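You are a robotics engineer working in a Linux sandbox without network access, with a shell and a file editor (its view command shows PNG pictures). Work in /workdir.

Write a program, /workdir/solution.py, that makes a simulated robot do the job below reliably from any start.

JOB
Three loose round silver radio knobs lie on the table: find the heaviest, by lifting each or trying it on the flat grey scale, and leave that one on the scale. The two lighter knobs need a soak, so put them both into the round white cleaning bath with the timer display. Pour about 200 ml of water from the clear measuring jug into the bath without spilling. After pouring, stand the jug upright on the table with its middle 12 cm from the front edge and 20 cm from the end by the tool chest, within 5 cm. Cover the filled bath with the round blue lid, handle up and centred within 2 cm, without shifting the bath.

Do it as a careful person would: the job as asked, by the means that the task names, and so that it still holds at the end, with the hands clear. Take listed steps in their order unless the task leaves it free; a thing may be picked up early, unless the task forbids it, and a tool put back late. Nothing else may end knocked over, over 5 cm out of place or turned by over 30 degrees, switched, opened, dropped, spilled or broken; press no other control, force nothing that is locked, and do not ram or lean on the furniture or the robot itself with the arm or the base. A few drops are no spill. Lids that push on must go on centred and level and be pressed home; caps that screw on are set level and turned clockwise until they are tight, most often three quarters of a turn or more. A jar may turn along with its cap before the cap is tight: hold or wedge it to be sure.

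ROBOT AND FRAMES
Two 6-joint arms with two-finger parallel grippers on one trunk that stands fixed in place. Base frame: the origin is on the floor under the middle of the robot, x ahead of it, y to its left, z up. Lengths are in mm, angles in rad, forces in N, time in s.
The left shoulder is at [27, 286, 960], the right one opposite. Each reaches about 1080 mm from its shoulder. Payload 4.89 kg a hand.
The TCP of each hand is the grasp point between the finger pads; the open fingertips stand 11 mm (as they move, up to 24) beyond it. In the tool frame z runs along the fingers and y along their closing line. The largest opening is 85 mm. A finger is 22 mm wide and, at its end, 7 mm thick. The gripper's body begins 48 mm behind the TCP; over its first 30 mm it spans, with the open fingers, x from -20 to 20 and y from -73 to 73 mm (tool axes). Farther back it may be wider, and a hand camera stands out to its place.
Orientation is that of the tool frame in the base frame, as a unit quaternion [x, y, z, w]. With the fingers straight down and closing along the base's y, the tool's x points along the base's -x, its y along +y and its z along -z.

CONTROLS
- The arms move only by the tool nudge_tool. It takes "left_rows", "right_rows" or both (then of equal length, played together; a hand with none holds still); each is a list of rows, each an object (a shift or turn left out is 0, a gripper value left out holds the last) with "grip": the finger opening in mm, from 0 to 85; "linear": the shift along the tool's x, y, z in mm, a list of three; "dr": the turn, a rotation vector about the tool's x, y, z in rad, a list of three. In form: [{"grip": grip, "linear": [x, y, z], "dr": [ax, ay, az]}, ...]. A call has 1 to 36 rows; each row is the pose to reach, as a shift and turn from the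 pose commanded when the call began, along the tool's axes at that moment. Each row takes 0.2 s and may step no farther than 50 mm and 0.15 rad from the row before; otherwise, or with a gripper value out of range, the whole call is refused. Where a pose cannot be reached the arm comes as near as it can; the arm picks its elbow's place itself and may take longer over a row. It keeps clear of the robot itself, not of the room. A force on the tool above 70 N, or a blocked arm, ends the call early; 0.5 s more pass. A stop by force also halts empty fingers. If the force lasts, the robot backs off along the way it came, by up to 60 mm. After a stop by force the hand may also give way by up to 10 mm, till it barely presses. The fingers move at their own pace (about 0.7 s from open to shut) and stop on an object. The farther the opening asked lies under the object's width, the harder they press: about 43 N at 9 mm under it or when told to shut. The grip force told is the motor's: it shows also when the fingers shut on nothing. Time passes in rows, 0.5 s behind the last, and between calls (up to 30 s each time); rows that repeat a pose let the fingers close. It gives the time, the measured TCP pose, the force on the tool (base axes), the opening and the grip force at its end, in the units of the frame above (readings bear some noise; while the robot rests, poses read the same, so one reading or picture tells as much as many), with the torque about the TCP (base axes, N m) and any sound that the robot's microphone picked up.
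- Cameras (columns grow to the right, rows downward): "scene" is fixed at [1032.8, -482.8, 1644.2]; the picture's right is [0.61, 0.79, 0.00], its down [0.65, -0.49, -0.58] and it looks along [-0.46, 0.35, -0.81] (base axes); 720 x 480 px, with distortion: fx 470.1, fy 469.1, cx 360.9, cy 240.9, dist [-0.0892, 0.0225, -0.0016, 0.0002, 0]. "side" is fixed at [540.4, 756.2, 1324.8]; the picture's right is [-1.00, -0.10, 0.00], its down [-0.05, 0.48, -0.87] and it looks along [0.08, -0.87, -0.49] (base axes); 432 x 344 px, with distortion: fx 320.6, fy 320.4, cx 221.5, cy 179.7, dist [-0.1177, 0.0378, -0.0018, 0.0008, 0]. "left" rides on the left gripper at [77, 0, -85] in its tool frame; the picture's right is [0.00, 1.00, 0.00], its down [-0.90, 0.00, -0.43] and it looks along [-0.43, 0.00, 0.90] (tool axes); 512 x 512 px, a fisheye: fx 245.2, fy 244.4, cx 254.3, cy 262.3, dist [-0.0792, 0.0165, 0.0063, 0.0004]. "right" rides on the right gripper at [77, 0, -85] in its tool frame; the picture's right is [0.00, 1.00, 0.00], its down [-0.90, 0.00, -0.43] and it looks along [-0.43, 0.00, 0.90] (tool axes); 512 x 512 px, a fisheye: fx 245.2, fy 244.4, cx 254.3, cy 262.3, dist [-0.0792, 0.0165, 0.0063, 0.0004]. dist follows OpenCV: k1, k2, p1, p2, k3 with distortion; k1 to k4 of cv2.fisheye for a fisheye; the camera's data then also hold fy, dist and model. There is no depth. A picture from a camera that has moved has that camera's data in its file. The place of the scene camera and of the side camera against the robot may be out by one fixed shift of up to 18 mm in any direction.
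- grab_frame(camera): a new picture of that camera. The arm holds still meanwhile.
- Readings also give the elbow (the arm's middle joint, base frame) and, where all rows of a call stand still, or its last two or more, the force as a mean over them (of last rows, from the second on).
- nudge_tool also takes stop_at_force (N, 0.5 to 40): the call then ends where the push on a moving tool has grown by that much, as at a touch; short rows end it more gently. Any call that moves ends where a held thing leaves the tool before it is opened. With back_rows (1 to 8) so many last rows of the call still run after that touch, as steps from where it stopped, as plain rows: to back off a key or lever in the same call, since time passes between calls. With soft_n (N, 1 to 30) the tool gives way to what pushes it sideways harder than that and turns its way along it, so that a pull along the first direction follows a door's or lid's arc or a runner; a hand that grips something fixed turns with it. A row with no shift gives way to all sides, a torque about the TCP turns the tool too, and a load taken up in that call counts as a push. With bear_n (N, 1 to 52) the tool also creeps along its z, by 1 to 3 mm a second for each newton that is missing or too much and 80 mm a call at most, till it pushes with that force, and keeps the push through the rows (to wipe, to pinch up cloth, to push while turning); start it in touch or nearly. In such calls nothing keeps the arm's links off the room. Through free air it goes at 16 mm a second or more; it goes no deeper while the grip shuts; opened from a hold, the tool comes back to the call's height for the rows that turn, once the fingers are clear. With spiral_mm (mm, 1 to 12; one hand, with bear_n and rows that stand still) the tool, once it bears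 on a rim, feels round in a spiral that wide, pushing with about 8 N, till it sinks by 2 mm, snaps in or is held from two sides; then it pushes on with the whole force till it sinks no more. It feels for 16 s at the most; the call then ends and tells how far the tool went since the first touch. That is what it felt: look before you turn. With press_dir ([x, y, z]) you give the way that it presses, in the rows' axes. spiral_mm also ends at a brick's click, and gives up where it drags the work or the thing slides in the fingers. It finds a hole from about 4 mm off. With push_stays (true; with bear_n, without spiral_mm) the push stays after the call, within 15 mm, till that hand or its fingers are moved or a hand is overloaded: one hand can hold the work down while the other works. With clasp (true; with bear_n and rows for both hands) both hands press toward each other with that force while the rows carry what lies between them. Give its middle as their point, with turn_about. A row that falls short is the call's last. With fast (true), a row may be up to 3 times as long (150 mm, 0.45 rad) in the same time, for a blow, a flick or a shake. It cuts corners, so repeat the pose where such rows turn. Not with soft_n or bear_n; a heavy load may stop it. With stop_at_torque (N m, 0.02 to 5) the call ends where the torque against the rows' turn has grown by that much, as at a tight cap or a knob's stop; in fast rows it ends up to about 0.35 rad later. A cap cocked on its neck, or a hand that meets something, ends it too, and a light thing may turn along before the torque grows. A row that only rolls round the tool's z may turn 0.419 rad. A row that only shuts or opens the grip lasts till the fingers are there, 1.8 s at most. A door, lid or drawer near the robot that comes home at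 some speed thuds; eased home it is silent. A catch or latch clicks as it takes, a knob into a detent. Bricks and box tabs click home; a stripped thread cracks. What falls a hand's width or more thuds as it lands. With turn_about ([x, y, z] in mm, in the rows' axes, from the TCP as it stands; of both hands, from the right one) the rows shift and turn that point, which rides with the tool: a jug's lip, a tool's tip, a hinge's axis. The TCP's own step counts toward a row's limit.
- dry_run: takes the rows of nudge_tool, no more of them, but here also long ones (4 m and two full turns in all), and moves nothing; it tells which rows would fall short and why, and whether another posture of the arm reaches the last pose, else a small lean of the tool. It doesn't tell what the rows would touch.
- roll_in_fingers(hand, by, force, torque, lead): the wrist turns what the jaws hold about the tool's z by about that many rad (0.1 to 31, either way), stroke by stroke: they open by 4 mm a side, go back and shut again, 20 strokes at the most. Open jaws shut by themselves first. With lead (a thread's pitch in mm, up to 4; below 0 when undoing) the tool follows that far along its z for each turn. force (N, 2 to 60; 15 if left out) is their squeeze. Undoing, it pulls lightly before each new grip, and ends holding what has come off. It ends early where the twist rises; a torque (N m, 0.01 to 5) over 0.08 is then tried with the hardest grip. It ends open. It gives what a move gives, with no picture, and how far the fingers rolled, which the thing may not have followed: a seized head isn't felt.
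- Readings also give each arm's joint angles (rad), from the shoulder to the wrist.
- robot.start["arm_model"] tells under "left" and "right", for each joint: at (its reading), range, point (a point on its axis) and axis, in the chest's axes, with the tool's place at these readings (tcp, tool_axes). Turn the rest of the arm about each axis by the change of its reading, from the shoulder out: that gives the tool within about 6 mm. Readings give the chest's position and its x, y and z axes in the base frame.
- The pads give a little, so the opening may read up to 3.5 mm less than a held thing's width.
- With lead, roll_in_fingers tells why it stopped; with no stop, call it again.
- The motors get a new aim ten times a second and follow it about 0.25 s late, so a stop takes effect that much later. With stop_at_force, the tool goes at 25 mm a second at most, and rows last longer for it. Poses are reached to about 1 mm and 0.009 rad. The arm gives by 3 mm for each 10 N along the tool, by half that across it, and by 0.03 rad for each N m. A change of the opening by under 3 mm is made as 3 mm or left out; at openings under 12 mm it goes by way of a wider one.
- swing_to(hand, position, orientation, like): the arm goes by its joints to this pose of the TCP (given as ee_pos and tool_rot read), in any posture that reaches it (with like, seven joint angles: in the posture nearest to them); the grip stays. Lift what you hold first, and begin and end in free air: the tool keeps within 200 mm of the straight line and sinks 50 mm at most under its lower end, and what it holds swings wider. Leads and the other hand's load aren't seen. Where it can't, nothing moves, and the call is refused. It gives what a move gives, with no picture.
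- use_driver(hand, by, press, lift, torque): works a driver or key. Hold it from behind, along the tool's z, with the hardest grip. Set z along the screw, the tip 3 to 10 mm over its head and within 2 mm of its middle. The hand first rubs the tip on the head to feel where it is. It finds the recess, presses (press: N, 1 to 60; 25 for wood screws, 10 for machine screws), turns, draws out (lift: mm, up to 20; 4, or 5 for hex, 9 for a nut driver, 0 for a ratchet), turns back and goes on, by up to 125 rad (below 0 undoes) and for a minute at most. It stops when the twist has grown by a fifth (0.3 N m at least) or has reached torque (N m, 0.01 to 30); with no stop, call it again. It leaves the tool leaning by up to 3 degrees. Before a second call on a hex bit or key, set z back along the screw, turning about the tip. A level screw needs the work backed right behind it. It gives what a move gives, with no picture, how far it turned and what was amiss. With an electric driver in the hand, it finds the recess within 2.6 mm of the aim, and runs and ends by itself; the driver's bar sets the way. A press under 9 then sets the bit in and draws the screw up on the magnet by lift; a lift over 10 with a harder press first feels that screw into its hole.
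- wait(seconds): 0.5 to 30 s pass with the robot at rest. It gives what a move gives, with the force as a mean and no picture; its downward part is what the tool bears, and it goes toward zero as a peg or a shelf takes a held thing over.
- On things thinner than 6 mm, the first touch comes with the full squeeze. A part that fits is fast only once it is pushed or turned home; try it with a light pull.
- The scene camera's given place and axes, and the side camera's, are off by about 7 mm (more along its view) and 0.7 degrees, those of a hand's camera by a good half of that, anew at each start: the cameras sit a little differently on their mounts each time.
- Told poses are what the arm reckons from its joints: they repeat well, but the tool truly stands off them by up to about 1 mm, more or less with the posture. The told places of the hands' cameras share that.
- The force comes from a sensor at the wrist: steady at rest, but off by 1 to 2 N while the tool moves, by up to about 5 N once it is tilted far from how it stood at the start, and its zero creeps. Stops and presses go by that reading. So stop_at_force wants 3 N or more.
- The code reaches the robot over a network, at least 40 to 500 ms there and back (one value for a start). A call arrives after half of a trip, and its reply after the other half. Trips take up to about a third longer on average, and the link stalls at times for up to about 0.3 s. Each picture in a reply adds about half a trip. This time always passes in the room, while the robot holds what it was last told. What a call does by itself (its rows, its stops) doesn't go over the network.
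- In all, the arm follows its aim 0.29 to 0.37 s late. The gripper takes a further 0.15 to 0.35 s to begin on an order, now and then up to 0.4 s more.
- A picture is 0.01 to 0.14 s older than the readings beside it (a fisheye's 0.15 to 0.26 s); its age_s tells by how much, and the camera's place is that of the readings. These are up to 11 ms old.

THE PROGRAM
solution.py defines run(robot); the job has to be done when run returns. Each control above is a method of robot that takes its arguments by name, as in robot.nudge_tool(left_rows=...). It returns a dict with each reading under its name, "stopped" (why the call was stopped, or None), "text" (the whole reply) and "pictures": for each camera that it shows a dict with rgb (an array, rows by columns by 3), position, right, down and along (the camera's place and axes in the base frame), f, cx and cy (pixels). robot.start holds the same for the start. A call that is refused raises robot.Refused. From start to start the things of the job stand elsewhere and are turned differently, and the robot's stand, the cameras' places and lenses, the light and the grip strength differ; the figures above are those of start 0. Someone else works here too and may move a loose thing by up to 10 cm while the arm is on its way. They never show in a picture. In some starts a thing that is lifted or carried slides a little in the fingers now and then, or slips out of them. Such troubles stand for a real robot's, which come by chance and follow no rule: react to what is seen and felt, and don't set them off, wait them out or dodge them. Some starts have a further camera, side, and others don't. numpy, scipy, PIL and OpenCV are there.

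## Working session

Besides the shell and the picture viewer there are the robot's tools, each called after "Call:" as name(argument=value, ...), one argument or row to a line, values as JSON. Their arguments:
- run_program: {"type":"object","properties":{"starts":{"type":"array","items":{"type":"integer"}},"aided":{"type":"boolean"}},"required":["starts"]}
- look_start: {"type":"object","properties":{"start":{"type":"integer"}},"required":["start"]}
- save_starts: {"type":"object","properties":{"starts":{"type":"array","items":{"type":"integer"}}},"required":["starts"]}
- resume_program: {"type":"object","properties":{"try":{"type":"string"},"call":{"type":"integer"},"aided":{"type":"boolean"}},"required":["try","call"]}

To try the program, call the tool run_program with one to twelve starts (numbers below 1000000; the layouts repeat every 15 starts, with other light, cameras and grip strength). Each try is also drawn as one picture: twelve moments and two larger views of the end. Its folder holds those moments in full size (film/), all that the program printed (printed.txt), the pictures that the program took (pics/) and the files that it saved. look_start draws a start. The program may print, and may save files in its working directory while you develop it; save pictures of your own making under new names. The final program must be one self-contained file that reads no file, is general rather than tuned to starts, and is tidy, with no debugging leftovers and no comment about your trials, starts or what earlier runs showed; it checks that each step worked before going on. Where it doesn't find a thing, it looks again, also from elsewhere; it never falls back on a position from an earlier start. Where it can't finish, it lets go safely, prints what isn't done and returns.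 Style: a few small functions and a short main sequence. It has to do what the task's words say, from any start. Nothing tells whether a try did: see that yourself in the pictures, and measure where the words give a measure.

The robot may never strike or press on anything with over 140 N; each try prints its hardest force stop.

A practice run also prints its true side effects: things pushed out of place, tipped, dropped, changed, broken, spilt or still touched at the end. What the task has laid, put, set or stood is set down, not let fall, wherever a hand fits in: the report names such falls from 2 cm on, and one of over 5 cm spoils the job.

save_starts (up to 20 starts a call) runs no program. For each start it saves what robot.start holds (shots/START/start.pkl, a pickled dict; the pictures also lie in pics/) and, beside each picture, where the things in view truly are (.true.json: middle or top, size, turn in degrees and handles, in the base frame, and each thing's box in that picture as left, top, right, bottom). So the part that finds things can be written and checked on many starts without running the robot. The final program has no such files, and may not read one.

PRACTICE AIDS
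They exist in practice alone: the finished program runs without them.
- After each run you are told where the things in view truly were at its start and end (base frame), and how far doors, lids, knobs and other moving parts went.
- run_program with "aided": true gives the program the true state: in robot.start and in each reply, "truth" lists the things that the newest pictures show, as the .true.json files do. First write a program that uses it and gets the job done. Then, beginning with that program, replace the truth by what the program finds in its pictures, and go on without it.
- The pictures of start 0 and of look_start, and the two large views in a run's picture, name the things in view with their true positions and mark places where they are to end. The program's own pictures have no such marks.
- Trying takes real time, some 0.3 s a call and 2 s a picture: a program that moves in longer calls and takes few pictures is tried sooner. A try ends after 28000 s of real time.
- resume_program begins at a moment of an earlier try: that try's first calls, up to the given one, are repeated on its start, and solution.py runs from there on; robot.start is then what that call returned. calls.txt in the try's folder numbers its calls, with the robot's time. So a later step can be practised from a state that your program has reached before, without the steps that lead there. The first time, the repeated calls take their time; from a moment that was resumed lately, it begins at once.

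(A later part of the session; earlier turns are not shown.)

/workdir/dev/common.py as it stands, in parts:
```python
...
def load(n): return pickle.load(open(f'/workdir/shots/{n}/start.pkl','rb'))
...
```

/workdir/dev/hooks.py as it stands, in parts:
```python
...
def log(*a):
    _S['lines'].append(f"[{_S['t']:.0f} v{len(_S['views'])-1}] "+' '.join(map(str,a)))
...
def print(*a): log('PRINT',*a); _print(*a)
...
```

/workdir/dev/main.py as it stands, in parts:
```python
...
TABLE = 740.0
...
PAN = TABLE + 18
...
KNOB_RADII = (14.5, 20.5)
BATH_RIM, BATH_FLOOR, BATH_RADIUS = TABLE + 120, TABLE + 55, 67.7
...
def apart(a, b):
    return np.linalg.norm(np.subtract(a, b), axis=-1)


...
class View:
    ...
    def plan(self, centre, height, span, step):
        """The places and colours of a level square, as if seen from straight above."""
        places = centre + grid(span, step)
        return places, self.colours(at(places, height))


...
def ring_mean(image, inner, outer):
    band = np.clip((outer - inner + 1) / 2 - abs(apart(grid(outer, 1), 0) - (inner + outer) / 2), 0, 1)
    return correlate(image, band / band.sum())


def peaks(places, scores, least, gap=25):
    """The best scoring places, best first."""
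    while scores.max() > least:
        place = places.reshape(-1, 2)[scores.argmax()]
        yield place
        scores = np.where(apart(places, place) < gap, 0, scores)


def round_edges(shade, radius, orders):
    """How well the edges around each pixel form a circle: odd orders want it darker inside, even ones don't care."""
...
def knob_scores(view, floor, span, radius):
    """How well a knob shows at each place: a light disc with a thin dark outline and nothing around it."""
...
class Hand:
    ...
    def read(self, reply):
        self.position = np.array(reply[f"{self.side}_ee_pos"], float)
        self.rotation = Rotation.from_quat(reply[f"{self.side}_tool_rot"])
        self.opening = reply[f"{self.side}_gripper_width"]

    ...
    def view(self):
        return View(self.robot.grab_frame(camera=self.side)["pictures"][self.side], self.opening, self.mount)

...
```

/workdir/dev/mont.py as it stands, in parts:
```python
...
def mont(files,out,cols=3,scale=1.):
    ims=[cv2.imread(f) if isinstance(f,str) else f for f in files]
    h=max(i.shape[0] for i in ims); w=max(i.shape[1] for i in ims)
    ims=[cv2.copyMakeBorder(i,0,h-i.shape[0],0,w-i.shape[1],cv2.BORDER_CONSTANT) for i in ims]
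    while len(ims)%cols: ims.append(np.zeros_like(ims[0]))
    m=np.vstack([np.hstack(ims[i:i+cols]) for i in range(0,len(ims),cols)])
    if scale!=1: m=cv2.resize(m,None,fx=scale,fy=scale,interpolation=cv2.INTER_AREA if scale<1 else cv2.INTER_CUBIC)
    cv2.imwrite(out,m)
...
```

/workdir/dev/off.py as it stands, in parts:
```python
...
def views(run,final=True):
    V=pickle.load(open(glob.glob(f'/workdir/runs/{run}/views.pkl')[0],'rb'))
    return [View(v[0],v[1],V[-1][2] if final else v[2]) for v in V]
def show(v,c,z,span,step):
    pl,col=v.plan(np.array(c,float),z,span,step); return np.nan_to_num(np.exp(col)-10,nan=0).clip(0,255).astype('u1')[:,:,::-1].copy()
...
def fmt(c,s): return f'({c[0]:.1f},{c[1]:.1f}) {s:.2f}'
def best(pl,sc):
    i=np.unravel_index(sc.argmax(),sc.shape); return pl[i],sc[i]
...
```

Call:
run_program(
  starts=[15,18,22,32,24,20,28,16],
  aided=true,
)

```text
start 15: the program ran to its end; ended at 604 s after 261 calls; force stops 0; side effects: none; picture: runs/015_start15/film.png
truly, at the start (base frame, mm): pulled tuning knob middle [671.0, 38.0, 749.0], turned -180.0 degrees; parts scale pan top [513.0, 220.0, 758.0], turned -90.0 degrees; pulled tone knob middle [620.0, -46.0, 749.0], turned 174.0 degrees; ultrasonic bath middle [892.0, -140.0, 800.0], turned -180.0 degrees; pulled tone knob middle [603.0, -150.0, 749.0], turned 22.0 degrees; water jug middle [469.0, -279.0, 812.0], turned -87.0 degrees; table end top [480.0, -180.0, 740.0], turned -90.0 degrees; bath lid middle [478.0, 31.0, 756.0], turned -94.0 degrees; sponge middle [620.0, -270.0, 756.0]; parts scale middle [495.0, 220.0, 749.0], turned -90.0 degrees; parts scale tare button middle [409.0, 165.0, 759.0], slid to -0.0 (shut 0.0, open 2.0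); sorting tray middle [678.0, 215.0, 750.0], turned -90.0 degrees
truly, at the end (base frame, mm): pulled tuning knob middle [511.0, 219.0, 767.0], turned -179.0 degrees; parts scale pan top [513.0, 220.0, 758.0], turned -90.0 degrees; pulled tone knob middle [909.0, -147.0, 804.0], turned -171.0 degrees; ultrasonic bath middle [892.0, -140.0, 800.0], turned 180.0 degrees; pulled tone knob middle [874.0, -158.0, 804.0], turned 55.0 degrees; water jug middle [502.0, -169.0, 812.0], turned -1.0 degrees; table end top [480.0, -180.0, 740.0], turned -90.0 degrees; bath lid middle [892.0, -151.0, 871.0], turned -92.0 degrees; sponge middle [620.0, -270.0, 756.0]; tuner circuit board middle [780.0, 25.0, 749.0], turned -82.0 degrees; bath start button middle [857.0, -47.0, 774.0], slid to -0.0 (shut 0.0, open 2.0)
truly, parts that move: parts scale tare button slides from 0 (shut) to 2 (open) mm: -0 at the start, -0 to -0 on the way, -0 at the end; bath start button slides from 0 (shut) to 2 (open) mm: -0 at the start, -0 to -0 on the way, -0 at the end; dial cord pulley turns from 0 (shut) to 360 (open) degrees: 0 at the start, 0 to 0 on the way, 0 at the end; soldering station power button slides from 0 (shut) to 2 (open) mm: -0 at the start, -0 to -0 on the way, -0 at the end; soldering station heat knob turns from 0 (shut) to 270 (open) degrees: 0 at the start, 0 to 0 on the way, 0 at the end; dial cord pulley turns from 0 (shut) to 360 (open) degrees: 0 at the start, 0 to 0 on the way, 0 at the end; dial cord pulley turns from 0 (shut) to 360 (open) degrees: -0 at the start, -0 to -0 on the way, -0 at the end; dial cord pulley turns from 0 (shut) to 360 (open) degrees: -0 at the start, -0 to -0 on the way, -0 at the end
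The 29 mm knob weighs 14 g
return_knob: the fingers shut to 0 mm; trying again
The 29 mm knob weighs 14 g
The 41 mm knob weighs 30 g
193 ml poured

start 18: the program ran to its end; ended at 232 s after 131 calls; force stops 0; side effects: none; picture: runs/015_start18/film.png
truly, at the start (base frame, mm): pulled tuning knob middle [648.0, -7.0, 749.0], turned 59.0 degrees; parts scale pan top [463.0, 170.0, 758.0], turned -90.0 degrees; pulled tone knob middle [612.0, -84.0, 749.0], turned -65.0 degrees; ultrasonic bath middle [791.0, -331.0, 800.0], turned -20.0 degrees; pulled tone knob middle [579.0, -224.0, 749.0], turned 38.0 degrees; water jug middle [364.0, -272.0, 812.0], turned -88.0 degrees; table end top [430.0, -230.0, 740.0], turned -90.0 degrees; bath lid middle [447.0, -18.0, 756.0], turned -82.0 degrees; sorting tray middle [628.0, 165.0, 750.0], turned -90.0 degrees; parts scale middle [445.0, 170.0, 749.0], turned -90.0 degrees; parts scale tare button middle [359.0, 115.0, 759.0], slid to -0.0 (shut 0.0, open 2.0); tuner circuit board middle [730.0, -25.0, 749.0], turned -82.0 degrees; sponge middle [570.0, -320.0, 756.0]
truly, at the end (base frame, mm): pulled tuning knob middle [648.0, -7.0, 749.0], turned 59.0 degrees; parts scale pan top [463.0, 170.0, 758.0], turned -90.0 degrees; pulled tone knob middle [385.0, 214.0, 767.0], turned -63.0 degrees; ultrasonic bath middle [791.0, -331.0, 800.0], turned -20.0 degrees; pulled tone knob middle [579.0, -224.0, 749.0], turned 38.0 degrees; water jug middle [364.0, -272.0, 812.0], turned -88.0 degrees; table end top [430.0, -230.0, 740.0], turned -90.0 degrees; bath lid middle [447.0, -18.0, 756.0], turned -82.0 degrees; sponge middle [570.0, -320.0, 756.0]; bath start button middle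 [792.0, -430.0, 774.0], slid to -0.0 (shut 0.0, open 2.0); tuner circuit board middle [730.0, -25.0, 749.0], turned -82.0 degrees; dial cord pulley middle [597.0, 415.0, 756.0], turned to 0.0 degrees (shut 0.0, open 360.0)
truly, parts that move: parts scale tare button slides from 0 (shut) to 2 (open) mm: -0 at the start, -0 to -0 on the way, -0 at the end; dial cord pulley turns from 0 (shut) to 360 (open) degrees: 0 at the start, 0 to 0 on the way, 0 at the end; bath start button slides from 0 (shut) to 2 (open) mm: -0 at the start, -0 to -0 on the way, -0 at the end; soldering station heat knob turns from 0 (shut) to 270 (open) degrees: 0 at the start, 0 to 0 on the way, 0 at the end; dial cord pulley turns from 0 (shut) to 360 (open) degrees: 0 at the start, 0 to 0 on the way, 0 at the end; dial cord pulley turns from 0 (shut) to 360 (open) degrees: -0 at the start, -0 to -0 on the way, -0 at the end; soldering station power button slides from 0 (shut) to 2 (open) mm: -0 at the start, -0 to -0 on the way, -0 at the end; dial cord pulley turns from 0 (shut) to 360 (open) degrees: -0 at the start, -0 to -0 on the way, -0 at the end
The 29 mm knob weighs 14 g
return_knob: the fingers shut to 0 mm; trying again
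return_knob: the knob is nowhere to be seen; trying again
return_knob: the knob is nowhere to be seen; trying again
Stopped: the knob is nowhere to be seen. Not done: weigh the knobs, leave the heaviest on the scale, soak the lighter knobs, make room for the jug, pour the water, stand the jug, cover the bath, check and withdraw

start 22: the program ran to its end; ended at 335 s after 175 calls; force stops 0; side effects: none; picture: runs/015_start22/film.png
truly, at the start (base frame, mm): pulled tuning knob middle [634.0, -11.0, 749.0], turned -112.0 degrees; parts scale pan top [463.0, 220.0, 758.0], turned -90.0 degrees; pulled tone knob middle [657.0, -92.0, 749.0], turned 122.0 degrees; ultrasonic bath middle [829.0, -275.0, 800.0], turned -98.0 degrees; pulled tone knob middle [472.0, -115.0, 749.0], turned 56.0 degrees; water jug middle [415.0, -250.0, 812.0], turned 0.0 degrees; table end top [430.0, -180.0, 740.0], turned -90.0 degrees; bath lid middle [430.0, 20.0, 756.0], turned -90.0 degrees; sponge middle [570.0, -270.0, 756.0]; parts scale tare button middle [359.0, 165.0, 759.0], slid to -0.0 (shut 0.0, open 2.0); parts scale middle [445.0, 220.0, 749.0], turned -90.0 degrees
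truly, at the end (base frame, mm): pulled tuning knob middle [634.0, -11.0, 749.0], turned -112.0 degrees; parts scale pan top [463.0, 220.0, 758.0], turned -90.0 degrees; pulled tone knob middle [658.0, -89.0, 749.0], turned 120.0 degrees; ultrasonic bath middle [829.0, -275.0, 800.0], turned -98.0 degrees; pulled tone knob middle [388.0, 240.0, 767.0], turned 143.0 degrees; water jug middle [415.0, -250.0, 812.0], turned 0.0 degrees; table end top [430.0, -180.0, 740.0], turned -90.0 degrees; bath lid middle [430.0, 20.0, 756.0], turned -90.0 degrees; bath start button middle [732.0, -297.0, 774.0], slid to -0.0 (shut 0.0, open 2.0); sponge middle [570.0, -270.0, 756.0]; tuner circuit board middle [730.0, 25.0, 749.0], turned -82.0 degrees; dial cord pulley middle [597.0, 465.0, 756.0], turned to 0.0 degrees (shut 0.0, open 360.0); three pulley bracket middle [605.0, 462.0, 753.0], turned -90.0 degrees; dial cord pulley middle [606.0, 467.0, 747.0], turned to -0.0 degrees (shut 0.0, open 360.0)
truly, parts that move: parts scale tare button slides from 0 (shut) to 2 (open) mm: -0 at the start, -0 to -0 on the way, -0 at the end; dial cord pulley turns from 0 (shut) to 360 (open) degrees: 0 at the start, 0 to 0 on the way, 0 at the end; dial cord pulley turns from 0 (shut) to 360 (open) degrees: -0 at the start, -0 to -0 on the way, -0 at the end; bath start button slides from 0 (shut) to 2 (open) mm: -0 at the start, -0 to -0 on the way, -0 at the end; dial cord pulley turns from 0 (shut) to 360 (open) degrees: 0 at the start, 0 to 0 on the way, 0 at the end; soldering station heat knob turns from 0 (shut) to 270 (open) degrees: 0 at the start, 0 to 0 on the way, 0 at the end; soldering station power button slides from 0 (shut) to 2 (open) mm: -0 at the start, -0 to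 -0 on the way, -0 at the end; dial cord pulley turns from 0 (shut) to 360 (open) degrees: -0 at the start, -0 to -0 on the way, -0 at the end
The 29 mm knob weighs 14 g
The 29 mm knob weighs 14 g
return_knob: the fingers shut to 0 mm; trying again
return_knob: the knob is nowhere to be seen; trying again
return_knob: the knob is nowhere to be seen; trying again
Stopped: the knob is nowhere to be seen. Not done: weigh the knobs, leave the heaviest on the scale, soak the lighter knobs, make room for the jug, pour the water, stand the jug, cover the bath, check and withdraw

start 32: the program ran to its end; ended at 614 s after 253 calls; force stops 0; side effects: none; picture: runs/015_start32/film.png
truly, at the start (base frame, mm): pulled tuning knob middle [676.0, 116.0, 749.0], turned 69.0 degrees; parts scale pan top [513.0, 270.0, 758.0], turned -90.0 degrees; pulled tone knob middle [653.0, 12.0, 749.0], turned 116.0 degrees; ultrasonic bath middle [902.0, -97.0, 800.0], turned -101.0 degrees; pulled tone knob middle [613.0, -104.0, 749.0], turned 142.0 degrees; water jug middle [477.0, -188.0, 812.0], turned 106.0 degrees; table end top [480.0, -130.0, 740.0], turned -90.0 degrees; bath lid middle [480.0, 70.0, 756.0], turned -90.0 degrees; sponge middle [620.0, -220.0, 756.0]; parts scale middle [495.0, 270.0, 749.0], turned -90.0 degrees; parts scale tare button middle [409.0, 215.0, 759.0], slid to -0.0 (shut 0.0, open 2.0); sorting tray middle [678.0, 265.0, 750.0], turned -90.0 degrees
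truly, at the end (base frame, mm): pulled tuning knob middle [510.0, 268.0, 767.0], turned 144.0 degrees; parts scale pan top [513.0, 270.0, 758.0], turned -90.0 degrees; pulled tone knob middle [933.0, -93.0, 804.0], turned 138.0 degrees; ultrasonic bath middle [902.0, -97.0, 800.0], turned -101.0 degrees; pulled tone knob middle [898.0, -106.0, 804.0], turned -151.0 degrees; water jug middle [502.0, -120.0, 812.0], turned 1.0 degrees; table end top [480.0, -130.0, 740.0], turned -90.0 degrees; bath lid middle [914.0, -98.0, 871.0], turned -88.0 degrees; sponge middle [620.0, -220.0, 756.0]; dial cord pulley middle [647.0, 515.0, 756.0], turned to 0.0 degrees (shut 0.0, open 360.0)
truly, parts that move: parts scale tare button slides from 0 (shut) to 2 (open) mm: -0 at the start, -0 to -0 on the way, -0 at the end; dial cord pulley turns from 0 (shut) to 360 (open) degrees: 0 at the start, 0 to 0 on the way, 0 at the end; bath start button slides from 0 (shut) to 2 (open) mm: -0 at the start, -0 to -0 on the way, -0 at the end; dial cord pulley turns from 0 (shut) to 360 (open) degrees: 0 at the start, 0 to 0 on the way, 0 at the end; dial cord pulley turns from 0 (shut) to 360 (open) degrees: -0 at the start, -0 to -0 on the way, -0 at the end; soldering station heat knob turns from 0 (shut) to 270 (open) degrees: 0 at the start, 0 to 0 on the way, 0 at the end; soldering station power button slides from 0 (shut) to 2 (open) mm: -0 at the start, -0 to -0 on the way, -0 at the end; dial cord pulley turns from 0 (shut) to 360 (open) degrees: -0 at the start, -0 to -0 on the way, -0 at the end
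The 29 mm knob weighs 14 g
The 29 mm knob weighs 14 g
The 41 mm knob weighs 30 g
193 ml poured

start 24: the program ran to its end; ended at 247 s after 133 calls; force stops 0; side effects: none; picture: runs/015_start24/film.png
truly, at the start (base frame, mm): pulled tuning knob middle [681.0, -9.0, 749.0], turned -176.0 degrees; parts scale pan top [513.0, 220.0, 758.0], turned -90.0 degrees; pulled tone knob middle [599.0, -29.0, 749.0], turned 26.0 degrees; ultrasonic bath middle [818.0, -195.0, 800.0], turned -93.0 degrees; pulled tone knob middle [553.0, -117.0, 749.0], turned 44.0 degrees; water jug middle [423.0, -294.0, 812.0], turned -89.0 degrees; table end top [480.0, -180.0, 740.0], turned -90.0 degrees; bath lid middle [439.0, 29.0, 756.0], turned 168.0 degrees; parts scale middle [495.0, 220.0, 749.0], turned -90.0 degrees; parts scale tare button middle [409.0, 165.0, 759.0], slid to -0.0 (shut 0.0, open 2.0); sorting tray middle [678.0, 215.0, 750.0], turned -90.0 degrees; sponge middle [620.0, -270.0, 756.0]; tuner circuit board middle [780.0, 25.0, 749.0], turned -82.0 degrees; bath start button middle [724.0, -225.0, 774.0], slid to -0.0 (shut 0.0, open 2.0)
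truly, at the end (base frame, mm): pulled tuning knob middle [681.0, -9.0, 749.0], turned -176.0 degrees; parts scale pan top [513.0, 220.0, 758.0], turned -90.0 degrees; pulled tone knob middle [599.0, -29.0, 749.0], turned 26.0 degrees; ultrasonic bath middle [818.0, -195.0, 800.0], turned -93.0 degrees; pulled tone knob middle [425.0, 245.0, 767.0], turned 42.0 degrees; water jug middle [423.0, -294.0, 812.0], turned -89.0 degrees; table end top [480.0, -180.0, 740.0], turned -90.0 degrees; bath lid middle [439.0, 29.0, 756.0], turned 168.0 degrees; bath start button middle [724.0, -225.0, 774.0], slid to -0.0 (shut 0.0, open 2.0); sponge middle [620.0, -270.0, 756.0]; tuner circuit board middle [780.0, 25.0, 749.0], turned -82.0 degrees
truly, parts that move: parts scale tare button slides from 0 (shut) to 2 (open) mm: -0 at the start, -0 to -0 on the way, -0 at the end; bath start button slides from 0 (shut) to 2 (open) mm: -0 at the start, -0 to -0 on the way, -0 at the end; dial cord pulley turns from 0 (shut) to 360 (open) degrees: 0 at the start, 0 to 0 on the way, 0 at the end; soldering station power button slides from 0 (shut) to 2 (open) mm: -0 at the start, -0 to -0 on the way, -0 at the end; soldering station heat knob turns from 0 (shut) to 270 (open) degrees: 0 at the start, 0 to 0 on the way, 0 at the end; dial cord pulley turns from 0 (shut) to 360 (open) degrees: 0 at the start, 0 to 0 on the way, 0 at the end; dial cord pulley turns from 0 (shut) to 360 (open) degrees: -0 at the start, -0 to -0 on the way, -0 at the end; dial cord pulley turns from 0 (shut) to 360 (open) degrees: -0 at the start, -0 to -0 on the way, -0 at the end
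The 29 mm knob weighs 14 g
return_knob: the fingers shut to 0 mm; trying again
return_knob: the knob is nowhere to be seen; trying again
return_knob: the knob is nowhere to be seen; trying again
Stopped: the knob is nowhere to be seen. Not done: weigh the knobs, leave the heaviest on the scale, soak the lighter knobs, make room for the jug, pour the water, stand the jug, cover the bath, check and withdraw

start 20: the program ran to its end; ended at 510 s after 256 calls; force stops 0; side effects: none; picture: runs/015_start20/film.png
truly, at the start (base frame, mm): pulled tuning knob middle [565.0, -50.0, 749.0], turned 148.0 degrees; parts scale pan top [463.0, 170.0, 758.0], turned -90.0 degrees; pulled tone knob middle [637.0, -169.0, 749.0], turned -155.0 degrees; ultrasonic bath middle [784.0, -308.0, 800.0], turned -153.0 degrees; pulled tone knob middle [523.0, -201.0, 749.0], turned -50.0 degrees; water jug middle [414.0, -340.0, 812.0], turned -169.0 degrees; table end top [430.0, -230.0, 740.0], turned -90.0 degrees; bath lid middle [430.0, -30.0, 756.0], turned -90.0 degrees; sorting tray middle [628.0, 165.0, 750.0], turned -90.0 degrees; parts scale middle [445.0, 170.0, 749.0], turned -90.0 degrees; parts scale tare button middle [359.0, 115.0, 759.0], slid to -0.0 (shut 0.0, open 2.0); tuner circuit board middle [730.0, -25.0, 749.0], turned -82.0 degrees; sponge middle [570.0, -320.0, 756.0]
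truly, at the end (base frame, mm): pulled tuning knob middle [459.0, 170.0, 767.0], turned 149.0 degrees; parts scale pan top [463.0, 170.0, 758.0], turned -90.0 degrees; pulled tone knob middle [806.0, -315.0, 804.0], turned -145.0 degrees; ultrasonic bath middle [784.0, -308.0, 800.0], turned -153.0 degrees; pulled tone knob middle [773.0, -319.0, 804.0], turned -16.0 degrees; water jug middle [460.0, -210.0, 812.0], turned 2.0 degrees; table end top [430.0, -230.0, 740.0], turned -90.0 degrees; bath lid middle [789.0, -317.0, 871.0], turned -90.0 degrees; sponge middle [570.0, -320.0, 756.0]; bath start button middle [710.0, -241.0, 774.0], slid to -0.0 (shut 0.0, open 2.0); tuner circuit board middle [730.0, -25.0, 749.0], turned -82.0 degrees; dial cord pulley middle [597.0, 415.0, 756.0], turned to 0.0 degrees (shut 0.0, open 360.0)
truly, parts that move: parts scale tare button slides from 0 (shut) to 2 (open) mm: -0 at the start, -0 to -0 on the way, -0 at the end; bath start button slides from 0 (shut) to 2 (open) mm: -0 at the start, -0 to -0 on the way, -0 at the end; dial cord pulley turns from 0 (shut) to 360 (open) degrees: 0 at the start, 0 to 0 on the way, 0 at the end; soldering station heat knob turns from 0 (shut) to 270 (open) degrees: 0 at the start, 0 to 0 on the way, 0 at the end; soldering station power button slides from 0 (shut) to 2 (open) mm: -0 at the start, -0 to -0 on the way, -0 at the end; dial cord pulley turns from 0 (shut) to 360 (open) degrees: 0 at the start, 0 to 0 on the way, 0 at the end; dial cord pulley turns from 0 (shut) to 360 (open) degrees: -0 at the start, -0 to -0 on the way, -0 at the end; dial cord pulley turns from 0 (shut) to 360 (open) degrees: -0 at the start, -0 to -0 on the way, -0 at the end
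The 29 mm knob weighs 14 g
The 29 mm knob weighs 14 g
The 41 mm knob weighs 30 g
soak_knob: the held thing slipped out; trying again
210 ml poured

start 28: the program ran to its end; ended at 528 s after 245 calls; force stops 0; side effects: none; picture: runs/015_start28/film.png
truly, at the start (base frame, mm): pulled tuning knob middle [672.0, 49.0, 749.0], turned 52.0 degrees; parts scale pan top [513.0, 220.0, 758.0], turned -90.0 degrees; pulled tone knob middle [692.0, -66.0, 749.0], turned 122.0 degrees; ultrasonic bath middle [800.0, -224.0, 800.0], turned -71.0 degrees; pulled tone knob middle [565.0, -112.0, 749.0], turned -61.0 degrees; water jug middle [450.0, -254.0, 812.0], turned -12.0 degrees; table end top [480.0, -180.0, 740.0], turned -90.0 degrees; bath lid middle [480.0, 20.0, 756.0], turned -90.0 degrees; sorting tray middle [678.0, 215.0, 750.0], turned -90.0 degrees; parts scale middle [495.0, 220.0, 749.0], turned -90.0 degrees; parts scale tare button middle [409.0, 165.0, 759.0], slid to -0.0 (shut 0.0, open 2.0); sponge middle [620.0, -270.0, 756.0]; three pulley bracket middle [655.0, 462.0, 753.0], turned -90.0 degrees; tuner circuit board middle [780.0, 25.0, 749.0], turned -82.0 degrees
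truly, at the end (base frame, mm): pulled tuning knob middle [510.0, 221.0, 767.0], turned 52.0 degrees; parts scale pan top [513.0, 220.0, 758.0], turned -90.0 degrees; pulled tone knob middle [828.0, -217.0, 804.0], turned 134.0 degrees; ultrasonic bath middle [799.0, -225.0, 800.0], turned -72.0 degrees; pulled tone knob middle [793.0, -225.0, 804.0], turned -48.0 degrees; water jug middle [505.0, -167.0, 812.0], turned -1.0 degrees; table end top [480.0, -180.0, 740.0], turned -90.0 degrees; bath lid middle [810.0, -222.0, 871.0], turned -88.0 degrees; sponge middle [620.0, -270.0, 756.0]; bath start button middle [722.0, -288.0, 774.0], slid to -0.0 (shut 0.0, open 2.0); tuner circuit board middle [780.0, 25.0, 749.0], turned -82.0 degrees
truly, parts that move: parts scale tare button slides from 0 (shut) to 2 (open) mm: -0 at the start, -0 to -0 on the way, -0 at the end; bath start button slides from 0 (shut) to 2 (open) mm: -0 at the start, -0 to -0 on the way, -0 at the end; dial cord pulley turns from 0 (shut) to 360 (open) degrees: 0 at the start, 0 to 0 on the way, 0 at the end; soldering station heat knob turns from 0 (shut) to 270 (open) degrees: 0 at the start, 0 to 0 on the way, 0 at the end; soldering station power button slides from 0 (shut) to 2 (open) mm: -0 at the start, -0 to -0 on the way, -0 at the end; dial cord pulley turns from 0 (shut) to 360 (open) degrees: 0 at the start, 0 to 0 on the way, 0 at the end; dial cord pulley turns from 0 (shut) to 360 (open) degrees: -0 at the start, -0 to -0 on the way, -0 at the end; dial cord pulley turns from 0 (shut) to 360 (open) degrees: -0 at the start, -0 to -0 on the way, -0 at the end
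The 29 mm knob weighs 14 g
The 29 mm knob weighs 14 g
The 41 mm knob weighs 30 g
202 ml poured

start 16: the program ran to its end; ended at 722 s after 274 calls; force stops 0; side effects: none; picture: runs/015_start16/film.png
truly, at the start (base frame, mm): pulled tuning knob middle [696.0, 16.0, 749.0], turned 162.0 degrees; parts scale pan top [513.0, 220.0, 758.0], turned -90.0 degrees; pulled tone knob middle [791.0, -67.0, 749.0], turned -44.0 degrees; ultrasonic bath middle [930.0, -186.0, 800.0], turned -90.0 degrees; pulled tone knob middle [604.0, -135.0, 749.0], turned -53.0 degrees; water jug middle [439.0, -226.0, 812.0], turned 14.0 degrees; table end top [480.0, -180.0, 740.0], turned -90.0 degrees; bath lid middle [500.0, 28.0, 756.0], turned 3.0 degrees; sponge middle [620.0, -270.0, 756.0]; parts scale middle [495.0, 220.0, 749.0], turned -90.0 degrees; parts scale tare button middle [409.0, 165.0, 759.0], slid to -0.0 (shut 0.0, open 2.0)
truly, at the end (base frame, mm): pulled tuning knob middle [509.0, 219.0, 767.0], turned 163.0 degrees; parts scale pan top [513.0, 220.0, 758.0], turned -90.0 degrees; pulled tone knob middle [963.0, -182.0, 804.0], turned 7.0 degrees; ultrasonic bath middle [930.0, -186.0, 800.0], turned -90.0 degrees; pulled tone knob middle [926.0, -191.0, 804.0], turned -34.0 degrees; water jug middle [503.0, -170.0, 812.0], turned 1.0 degrees; table end top [480.0, -180.0, 740.0], turned -90.0 degrees; bath lid middle [941.0, -187.0, 871.0], turned 4.0 degrees; sponge middle [620.0, -270.0, 756.0]; bath start button middle [837.0, -221.0, 774.0], slid to -0.0 (shut 0.0, open 2.0); tuner circuit board middle [780.0, 25.0, 749.0], turned -82.0 degrees
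truly, parts that move: parts scale tare button slides from 0 (shut) to 2 (open) mm: -0 at the start, -0 to -0 on the way, -0 at the end; bath start button slides from 0 (shut) to 2 (open) mm: -0 at the start, -0 to -0 on the way, -0 at the end; soldering station heat knob turns from 0 (shut) to 270 (open) degrees: 0 at the start, 0 to 0 on the way, 0 at the end; dial cord pulley turns from 0 (shut) to 360 (open) degrees: 0 at the start, 0 to 0 on the way, 0 at the end; soldering station power button slides from 0 (shut) to 2 (open) mm: -0 at the start, -0 to -0 on the way, -0 at the end; dial cord pulley turns from 0 (shut) to 360 (open) degrees: 0 at the start, 0 to 0 on the way, 0 at the end; dial cord pulley turns from 0 (shut) to 360 (open) degrees: -0 at the start, -0 to -0 on the way, -0 at the end; dial cord pulley turns from 0 (shut) to 360 (open) degrees: -0 at the start, -0 to -0 on the way, -0 at the end
The 29 mm knob weighs 14 g
The 29 mm knob weighs 14 g
The 41 mm knob weighs 30 g
soak_knob: the held thing slipped out; trying again
202 ml poured
carry_lid: the held thing slipped out; trying again
```

```bash
cd /workdir; for r in runs/015_*; do echo == $r; grep -h "PRINT\|slide\|watch\|droop\|final\|at grip\|] end" $r/log.txt | sed 's/\[ *[0-9.]* *-[0-9. ]*\] tilt/tilt/; s/ f \[.*tq[^(]*(.water jug.,//' | grep -v weighs | cut -c1-130; grep -A3 "] watch" $r/log.txt | grep "] bath"; done
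```

```text
== runs/015_start15
[159 v33] PRINT return_knob: the fingers shut to 0 mm; trying again
[456 v57] jug at grip [ 0.6 -0.2] 0.64 True
[461 v58] slide [44, 41, 19, 11, 10, 7, 0, -3, -2, -2, -3, -9, -13, -14]
[461 v58] watch 2 tilt 2.9 w 3.6 gf 25.1 [468.0, -280.0, 956.0], 2)]
[469 v59] slide [45, 36, 10, 10, 16, 16, 9, 4, -1, -3, -3, -1, 0, 0]
[469 v59] watch 4 tilt 3.21 w 3.6 gf 25.7 [759.0, -168.0, 977.0], 1)]
[486 v60] droop 2.3 -0.2 0.6
[493 v60] final 68.8 keep 144 tilt 65.67 w 3.6 gf 24.9 [1003.0, -131.0, 944.0], 69)]
[525 v61] PRINT 193 ml poured
[604 v67] end
[469 v59] bath [ 891.6 -153.1] 67.8 0.94
== runs/015_start16
[391 v44] PRINT soak_knob: the held thing slipped out; trying again
[554 v59] jug at grip [ 0.  -0.3] 0.68 True
[560 v60] slide [61, 56, 25, 19, 19, 16, 13, 13, 16, 13, 5, 4, 6, 8]
[560 v60] watch 0 tilt 3.01 w 3.5 gf 18.7 [439.0, -225.0, 956.0], 2)]
[566 v61] slide [44, 40, 23, 18, 23, 21, 18, 16, 16, 11, 6, 8, 14, 22]
[566 v61] watch 0 tilt 3.57 w 3.5 gf 18.7 [812.0, -220.0, 973.0], 1)]
[582 v62] droop 2.9 -0.2 0.8
[590 v62] final 65.1 keep 209 tilt 62.03 w 3.5 gf 18.6 [1059.0, -168.0, 941.0], 65)]
[623 v63] PRINT 202 ml poured
[657 v66] PRINT carry_lid: the held thing slipped out; trying again
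[722 v70] end
[566 v61] bath [ 941.8 -187.3] 67.9 0.93
== runs/015_start18
[141 v31] PRINT return_knob: the fingers shut to 0 mm; trying again
[168 v38] PRINT return_knob: the knob is nowhere to be seen; trying again
[200 v46] PRINT return_knob: the knob is nowhere to be seen; trying again
[232 v54] PRINT Stopped: the knob is nowhere to be seen. Not done: weigh the knobs, leave the heaviest on the scale, soak the ligh
[232 v54] end
== runs/015_start20
[274 v40] PRINT soak_knob: the held thing slipped out; trying again
[386 v54] jug at grip [ 0.3 -0.5] 0.58 True
[391 v55] slide [43, 51, 46, 31, 18, 9, 4, 3, 0, -1, -1, 2, 2, 0]
[391 v55] watch 4 tilt 3.01 w 3.1 gf 18.5 [412.0, -341.0, 956.0], 2)]
[403 v56] slide [28, 36, 34, 23, 18, 16, 14, 11, 6, 8, 7, 12, 15, 18]
[403 v56] watch 10 tilt 3.33 w 3.1 gf 18.6 [657.0, -336.0, 973.0], 2)]
[417 v57] droop 2.7 -0.2 0.52
[424 v57] final 62.7 keep 255 tilt 59.64 w 3.1 gf 18.0 [904.0, -312.0, 943.0], 63)]
[454 v59] PRINT 210 ml poured
[510 v65] end
[403 v56] bath [ 789.9 -317.9] 68.1 1.0
== runs/015_start22
[222 v38] PRINT return_knob: the fingers shut to 0 mm; trying again
[256 v46] PRINT return_knob: the knob is nowhere to be seen; trying again
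[292 v55] PRINT return_knob: the knob is nowhere to be seen; trying again
[335 v64] PRINT Stopped: the knob is nowhere to be seen. Not done: weigh the knobs, leave the heaviest on the scale, soak the ligh
[335 v64] end
== runs/015_start24
[137 v31] PRINT return_knob: the fingers shut to 0 mm; trying again
[169 v38] PRINT return_knob: the knob is nowhere to be seen; trying again
[207 v47] PRINT return_knob: the knob is nowhere to be seen; trying again
[247 v55] PRINT Stopped: the knob is nowhere to be seen. Not done: weigh the knobs, leave the heaviest on the scale, soak the ligh
[247 v55] end
== runs/015_start28
[400 v53] jug at grip [ 1.7 -0.5] 0.47 True
[405 v54] slide [38, 42, 35, 23, 18, 15, 17, 20, 20, 18, 13, 16, 18, 16]
[405 v54] watch 4 tilt 3.26 w 3.2 gf 25.3 [453.0, -254.0, 957.0], 2)]
[410 v55] slide [41, 23, 0, -1, -5, -4, 0, 2, 2, -2, -5, -5, -1, 3]
[410 v55] watch 4 tilt 3.21 w 3.2 gf 24.7 [679.0, -227.0, 978.0], 2)]
[424 v56] droop 1.1 -0.2 0.8
[432 v56] final 62.1 keep 267 tilt 58.82 w 3.2 gf 25.7 [926.0, -202.0, 942.0], 62)]
[462 v57] PRINT 202 ml poured
[528 v63] end
[410 v55] bath [ 812.5 -218.6] 68.0 0.98
== runs/015_start32
[467 v56] jug at grip [0.1 0.2] 0.54 True
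[472 v57] slide [53, 47, 18, 12, 13, 14, 15, 14, 14, 19, 23, 21, 14, 5]
[472 v57] watch 0 tilt 2.98 w 3.9 gf 40.4 [476.0, -190.0, 957.0], 1)]
[479 v58] slide [55, 51, 27, 21, 23, 27, 27, 26, 22, 12, 3, 3, 7, 18]
[479 v58] watch 0 tilt 2.84 w 3.1 gf 39.3 [788.0, -145.0, 974.0], 2)]
[494 v59] droop 2.3 -0.4 0.79
[500 v59] final 64.9 keep 213 tilt 61.64 w 3.1 gf 39.0 [1028.0, -70.0, 940.0], 65)]
[530 v60] PRINT 193 ml poured
[614 v66] end
[479 v58] bath [ 913.5 -101.1] 68.1 0.91
```

```bash
cd /workdir/dev; sed -n '/shut to 0/,/nowhere/p' ../runs/015_start18/log.txt | cut -c1-150; cat > t.py <<'E'
from off import *
ims=[];ims2=[]
for s,i,p in ((18,32,(385,214)),(22,39,(388,240)),(24,32,(425,245))):
    V=views(f'015_start{s}'); v=V[i]
    pl,sc=knob_scores(v,PAN,130,14.5); print(s,v.position,sc[apart(pl,p)<6].max(),fmt(*best(pl,sc)))
    ims.append(show(v,v.position[:2],PAN+14,130,.5)); ims2.append(cv2.cvtColor(cv2.resize(np.uint8(np.clip(sc*500,0,255)),(521,521)),cv2.COLOR_GRAY2BGR))
    for v in V[i+1:i+7]:
        pl,sc=knob_scores(v,TABLE,300,14.5); m=apart(pl,p)<20
        if m.any(): print('   ',v.position,sc[m].max())
mont(ims+ims2,'m.png',3,1)
E
python3 t.py
```

```text
[141 v31] PRINT return_knob: the fingers shut to 0 mm; trying again
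[149 v33] suggest knob (150, 450) []
[153 v34] suggest knob (370, 500) []
[157 v35] suggest knob (330, 330) []
[160 v36] suggest knob (130, 130) []
[165 v37] suggest knob (480, 200) []
[168 v38] suggest knob (300, 60) []
[168 v38] PRINT return_knob: the knob is nowhere to be seen; trying again
18 [ 462.51  176.   1027.74] 0.36760376356534735 (388.5,215.0) 0.37
    [ 474.01   32.68 1110.25] 0.301096695618943
    [ 694.46   83.29 1110.  ] -0.0032829842593124284
    [ 653.9   -87.1  1110.65] -0.2180845141410828
22 [ 464.87  226.04 1028.34] 0.40100539111935335 (389.9,243.0) 0.40
    [ 470.31   85.34 1110.53] 0.3780631665192825
    [ 385.32  250.53 1027.95] 0.3107919490064167
    [ 691.57  135.11 1110.73] -0.25567035377025604
    [ 652.    -35.16 1111.03] -0.3423077017068863
24 [ 507.08  216.64 1028.88] 0.3685486335488062 (425.1,244.6) 0.37
    [ 516.1    79.48 1109.88] 0.3219058966771948
    [ 736.71  129.18 1109.83] -0.2585129737854004
    [ 697.39  -40.24 1111.06] -0.22472435981035233
```

View /workdir/dev/m.png

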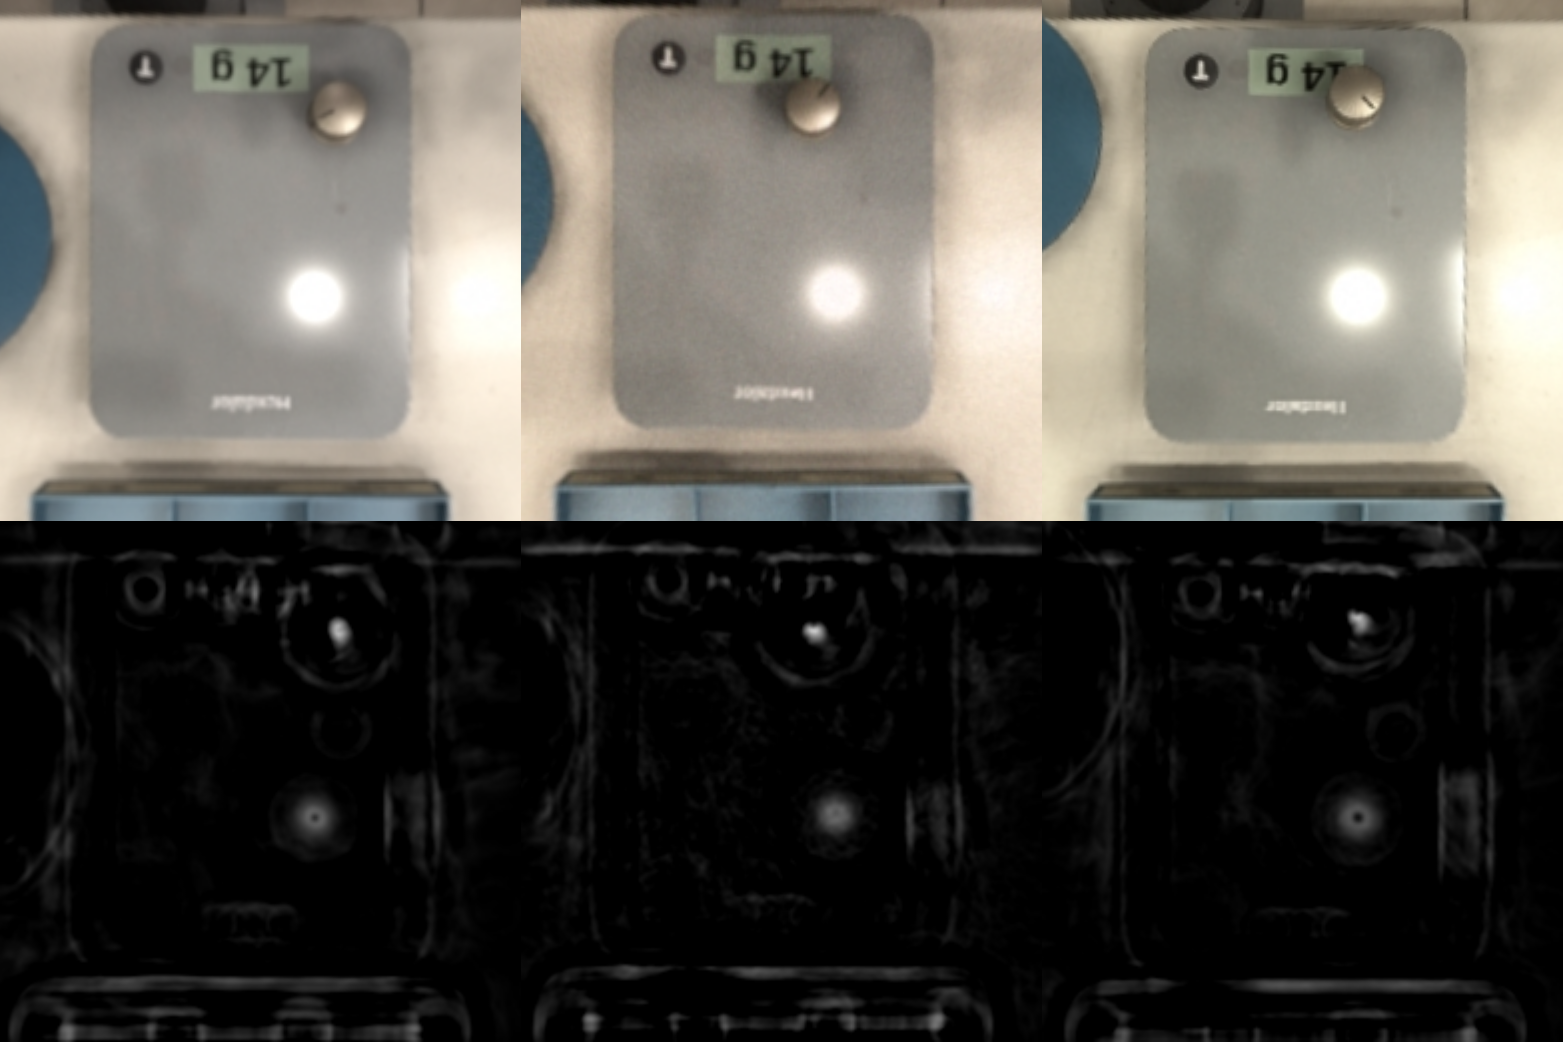

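```bash
cd /workdir/dev; nproc; cat > kn.py <<'E'
from off import *
from multiprocessing import Pool
def feats(view,floor,span,radius):
    places, colours = view.plan(view.position[:2], floor + 14, span, 1)
    grey = cv2.GaussianBlur(np.nan_to_num(colours.mean(-1)), (5, 5), 0.7)
    dips = cv2.morphologyEx(grey, cv2.MORPH_BLACKHAT, cv2.getStructuringElement(cv2.MORPH_ELLIPSE, (9, 9)))
    outline = np.tanh((dips / 0.055) ** 2)
    dark = grey < np.percentile(grey, 80) - 0.8
    F=[ring_mean(outline, radius - 3, radius), round_edges(-colours.mean(-1), radius - 3, (1, 3)), ring_mean(dark, 0, radius - 3), ring_mean(outline + (grey < 1) / 2, radius + 5, radius + 12)]
    for tone in ([-2,0,2.],[-4,4,0.],[-2,1,1.]):
        F.append(round_edges(cv2.GaussianBlur(colours@tone,(5,5),1),radius-1,(1,3)))
    return places,colours,np.array(F)
def job(run):
    out=[]
    for i,v in enumerate(views(run,False)):
        if not v.position is None and i>6:
            z=v.position[2]
            fl=next((f for f in (TABLE,PAN,BATH_FLOOR) if abs(z-f-270)<1.6),None); span=130
            if abs(z-TABLE-370)<2: fl,span=TABLE,300
            if fl is None or v.opening<60: continue
            for r in KNOB_RADII:
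                pl,col,F=feats(v,fl,span,r)
                sc=(F[0]+F[1]-F[2]/2-F[3]+np.maximum(F[4],0))/2
                for p in peaks(pl,sc,.27):
                    a,b=np.unravel_index(apart(pl,p).argmin(),sc.shape)
                    out.append(dict(run=run,i=i,fl=fl,span=span,r=r,p=p,off=apart(p,v.position[:2]),F=F[:,max(a-3,0):a+4,max(b-3,0):b+4].reshape(len(F),-1),im=show(v,p,fl+14,36,1),col=v.plan(p,fl+14,48,1)[1].astype('f4')))
    return out
if __name__=='__main__':
    runs=[r.split('/')[-2] for r in sorted(glob.glob('/workdir/runs/0[01][5689]_*/views.pkl')) if r.split('/')[-2][:3] in ('008','009','015')]
    R=sum(Pool(8).map(job,runs),[]); pickle.dump(R,open('kn.pkl','wb')); print(len(R))
E
time python3 kn.py
```

```text
2
Still running in the background as job /tmp/bash_jobs.1000/3c704f3e2046 (pid 4955).
```

```bash
top -bn1 | head -18; cat /tmp/bash_jobs.1000/3c704f3e2046/std*
```

```text
top - 04:48:27 up  5:03,  0 users,  load average: 0.00, 0.75, 2.08
Tasks: 91 total, 1 running, 90 sleep, 0 d-sleep, 0 stopped, 0 zombie
%Cpu(s):  0.0 us,  2.4 sy,  0.0 ni, 97.6 id,  0.0 wa,  0.0 hi,  0.0 si,  0.0 st 
MiB Mem :   3984.7 total,    777.5 free,   3294.4 used,     73.7 buff/cache     
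MiB Swap:      0.0 total,      0.0 free,      0.0 used.    690.4 avail Mem 

  PID USER      PR  NI    VIRT    RES    SHR S  %CPU  %MEM     TIME+ COMMAND
    1 root      10 -10   66404  13768   9900 S   0.0   0.3   1:11.12 process_a+
    2 root      20   0       0      0      0 S   0.0   0.0   0:00.01 kthreadd
    3 root      20   0       0      0      0 S   0.0   0.0   0:00.00 pool_work+
    4 root       0 -20       0      0      0 I   0.0   0.0   0:00.00 kworker/R+
    5 root       0 -20       0      0      0 I   0.0   0.0   0:00.00 kworker/R+
    6 root       0 -20       0      0      0 I   0.0   0.0   0:00.00 kworker/R+
    7 root       0 -20       0      0      0 I   0.0   0.0   0:00.00 kworker/R+
    8 root       0 -20       0      0      0 I   0.0   0.0   0:00.00 kworker/R+
   10 root       0 -20       0      0      0 I   0.0   0.0   0:00.00 kworker/0+
   13 root       0 -20       0      0      0 I   0.0   0.0   0:00.00 kworker/R+
   14 root      20   0       0      0      0 S   0.0   0.0   0:00.05 ksoftirqd+
2
```

```bash
kill -- -$(cat /tmp/bash_jobs.1000/3c704f3e2046/pid); cd /workdir/dev; python3 - <<'E'
s=open('kn.py').read()
s=s.replace("p=p,off","p=p.copy(),off").replace(",F=F[:,max(a-3,0):a+4,max(b-3,0):b+4].reshape(len(F),-1),im=show(v,p,fl+14,36,1)","").replace("'f4'","'f2'").replace("Pool(8).map","Pool(2).map")
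s=s.replace("            for r in KNOB_RADII:","            key=(tuple((v.position/12).round()),i//30)\n            if key in seen and fl!=PAN: continue\n            seen.add(key)\n            for r in KNOB_RADII:").replace("    out=[]\n","    out=[];seen=set()\n")
open('kn.py','w').write(s)
E
time OMP_NUM_THREADS=1 timeout 570 python3 kn.py
```

```text
2876
real	4m9.666s
user	7m52.348s
sys	0m5.039s
```

```bash
cd /workdir/dev; cat > kl.py <<'E'
from off import *
R=pickle.load(open('kn.pkl','rb'))
K={}
extra={'015_start18':(385,214),'015_start22':(388,240),'015_start24':(425,245)}
for run in {r['run'] for r in R}:
    P=[]
    for l in open(f'../runs/{run}/log.txt'):
        m=re.match(r'\[\d+ v(\d+)\] knob \[ *([-\d.]+) +([-\d.]+) *\]',l)
        if m: P.append([float(m[2]),float(m[3])])
    if run in extra: P.append(extra[run])
    K[run]=np.array(P)
def feats(colours,radius):
    grey = cv2.GaussianBlur(np.nan_to_num(colours.mean(-1)), (5, 5), 0.7)
    dips = cv2.morphologyEx(grey, cv2.MORPH_BLACKHAT, cv2.getStructuringElement(cv2.MORPH_ELLIPSE, (9, 9)))
    outline = np.tanh((dips / 0.055) ** 2)
    dark = grey < np.log(215) - 0.8
    F=[ring_mean(outline, radius - 3, radius), round_edges(-colours.mean(-1), radius - 3, (1, 3)), ring_mean(dark, 0, radius - 3), ring_mean(outline + (grey < 1) / 2, radius + 5, radius + 12)]
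    for tone in ([-2,0,2.],[-4,4,0.],[-2,1,1.]):
        F.append(round_edges(cv2.GaussianBlur(colours@tone,(5,5),1),radius-1,(1,3)))
    return np.array(F)[:,44:53,44:53].reshape(len(F),-1)
G={}
for r in R:
    r['F']=F=feats(r['col'].astype('f4'),r['r']); r['s0']=((F[0]+F[1]-F[2]/2-F[3])/2).max(); r['s1']=((F[0]+F[1]-F[2]/2-F[3]+np.maximum(F[4],0))/2).max()
    r['t']=apart(K[r['run']],r['p']).min()
    G.setdefault((r['run'],r['i']),[]).append(r)
out=[]
for g in G.values():
    for r in g:
        if not any(o['s1']>r['s1'] and apart(o['p'],r['p'])<22 for o in g): out.append(r)
pickle.dump(out,open('kl.pkl','wb')); print(len(out))
E
python3 kl.py; cat > ks.py <<'E'
from off import *
R=pickle.load(open('kl.pkl','rb'))
def th(r,txt):
    im=cv2.resize(np.nan_to_num(np.exp(r['col'].astype('f4'))-10).clip(0,255).astype('u1')[8:-8,8:-8,::-1],(96,96)); cv2.putText(im,txt,(1,10),0,.36,(0,0,255),1); return im
if __name__=='__main__':
    T=sorted([r for r in R if r['t']<8 and r['span']==130],key=lambda r:r['s1']); N=sorted([r for r in R if r['t']>=8 and r['span']==130],key=lambda r:-r['s1'])
    print(len(T),len(N))
    mont([th(r,f"{r['s0']:.2f} {r['s1']:.2f} {r['off']:.0f}") for r in T[:64]+N[:48]],'m.png',16,1)
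E
python3 ks.py
```

```text
2184
530 361
```

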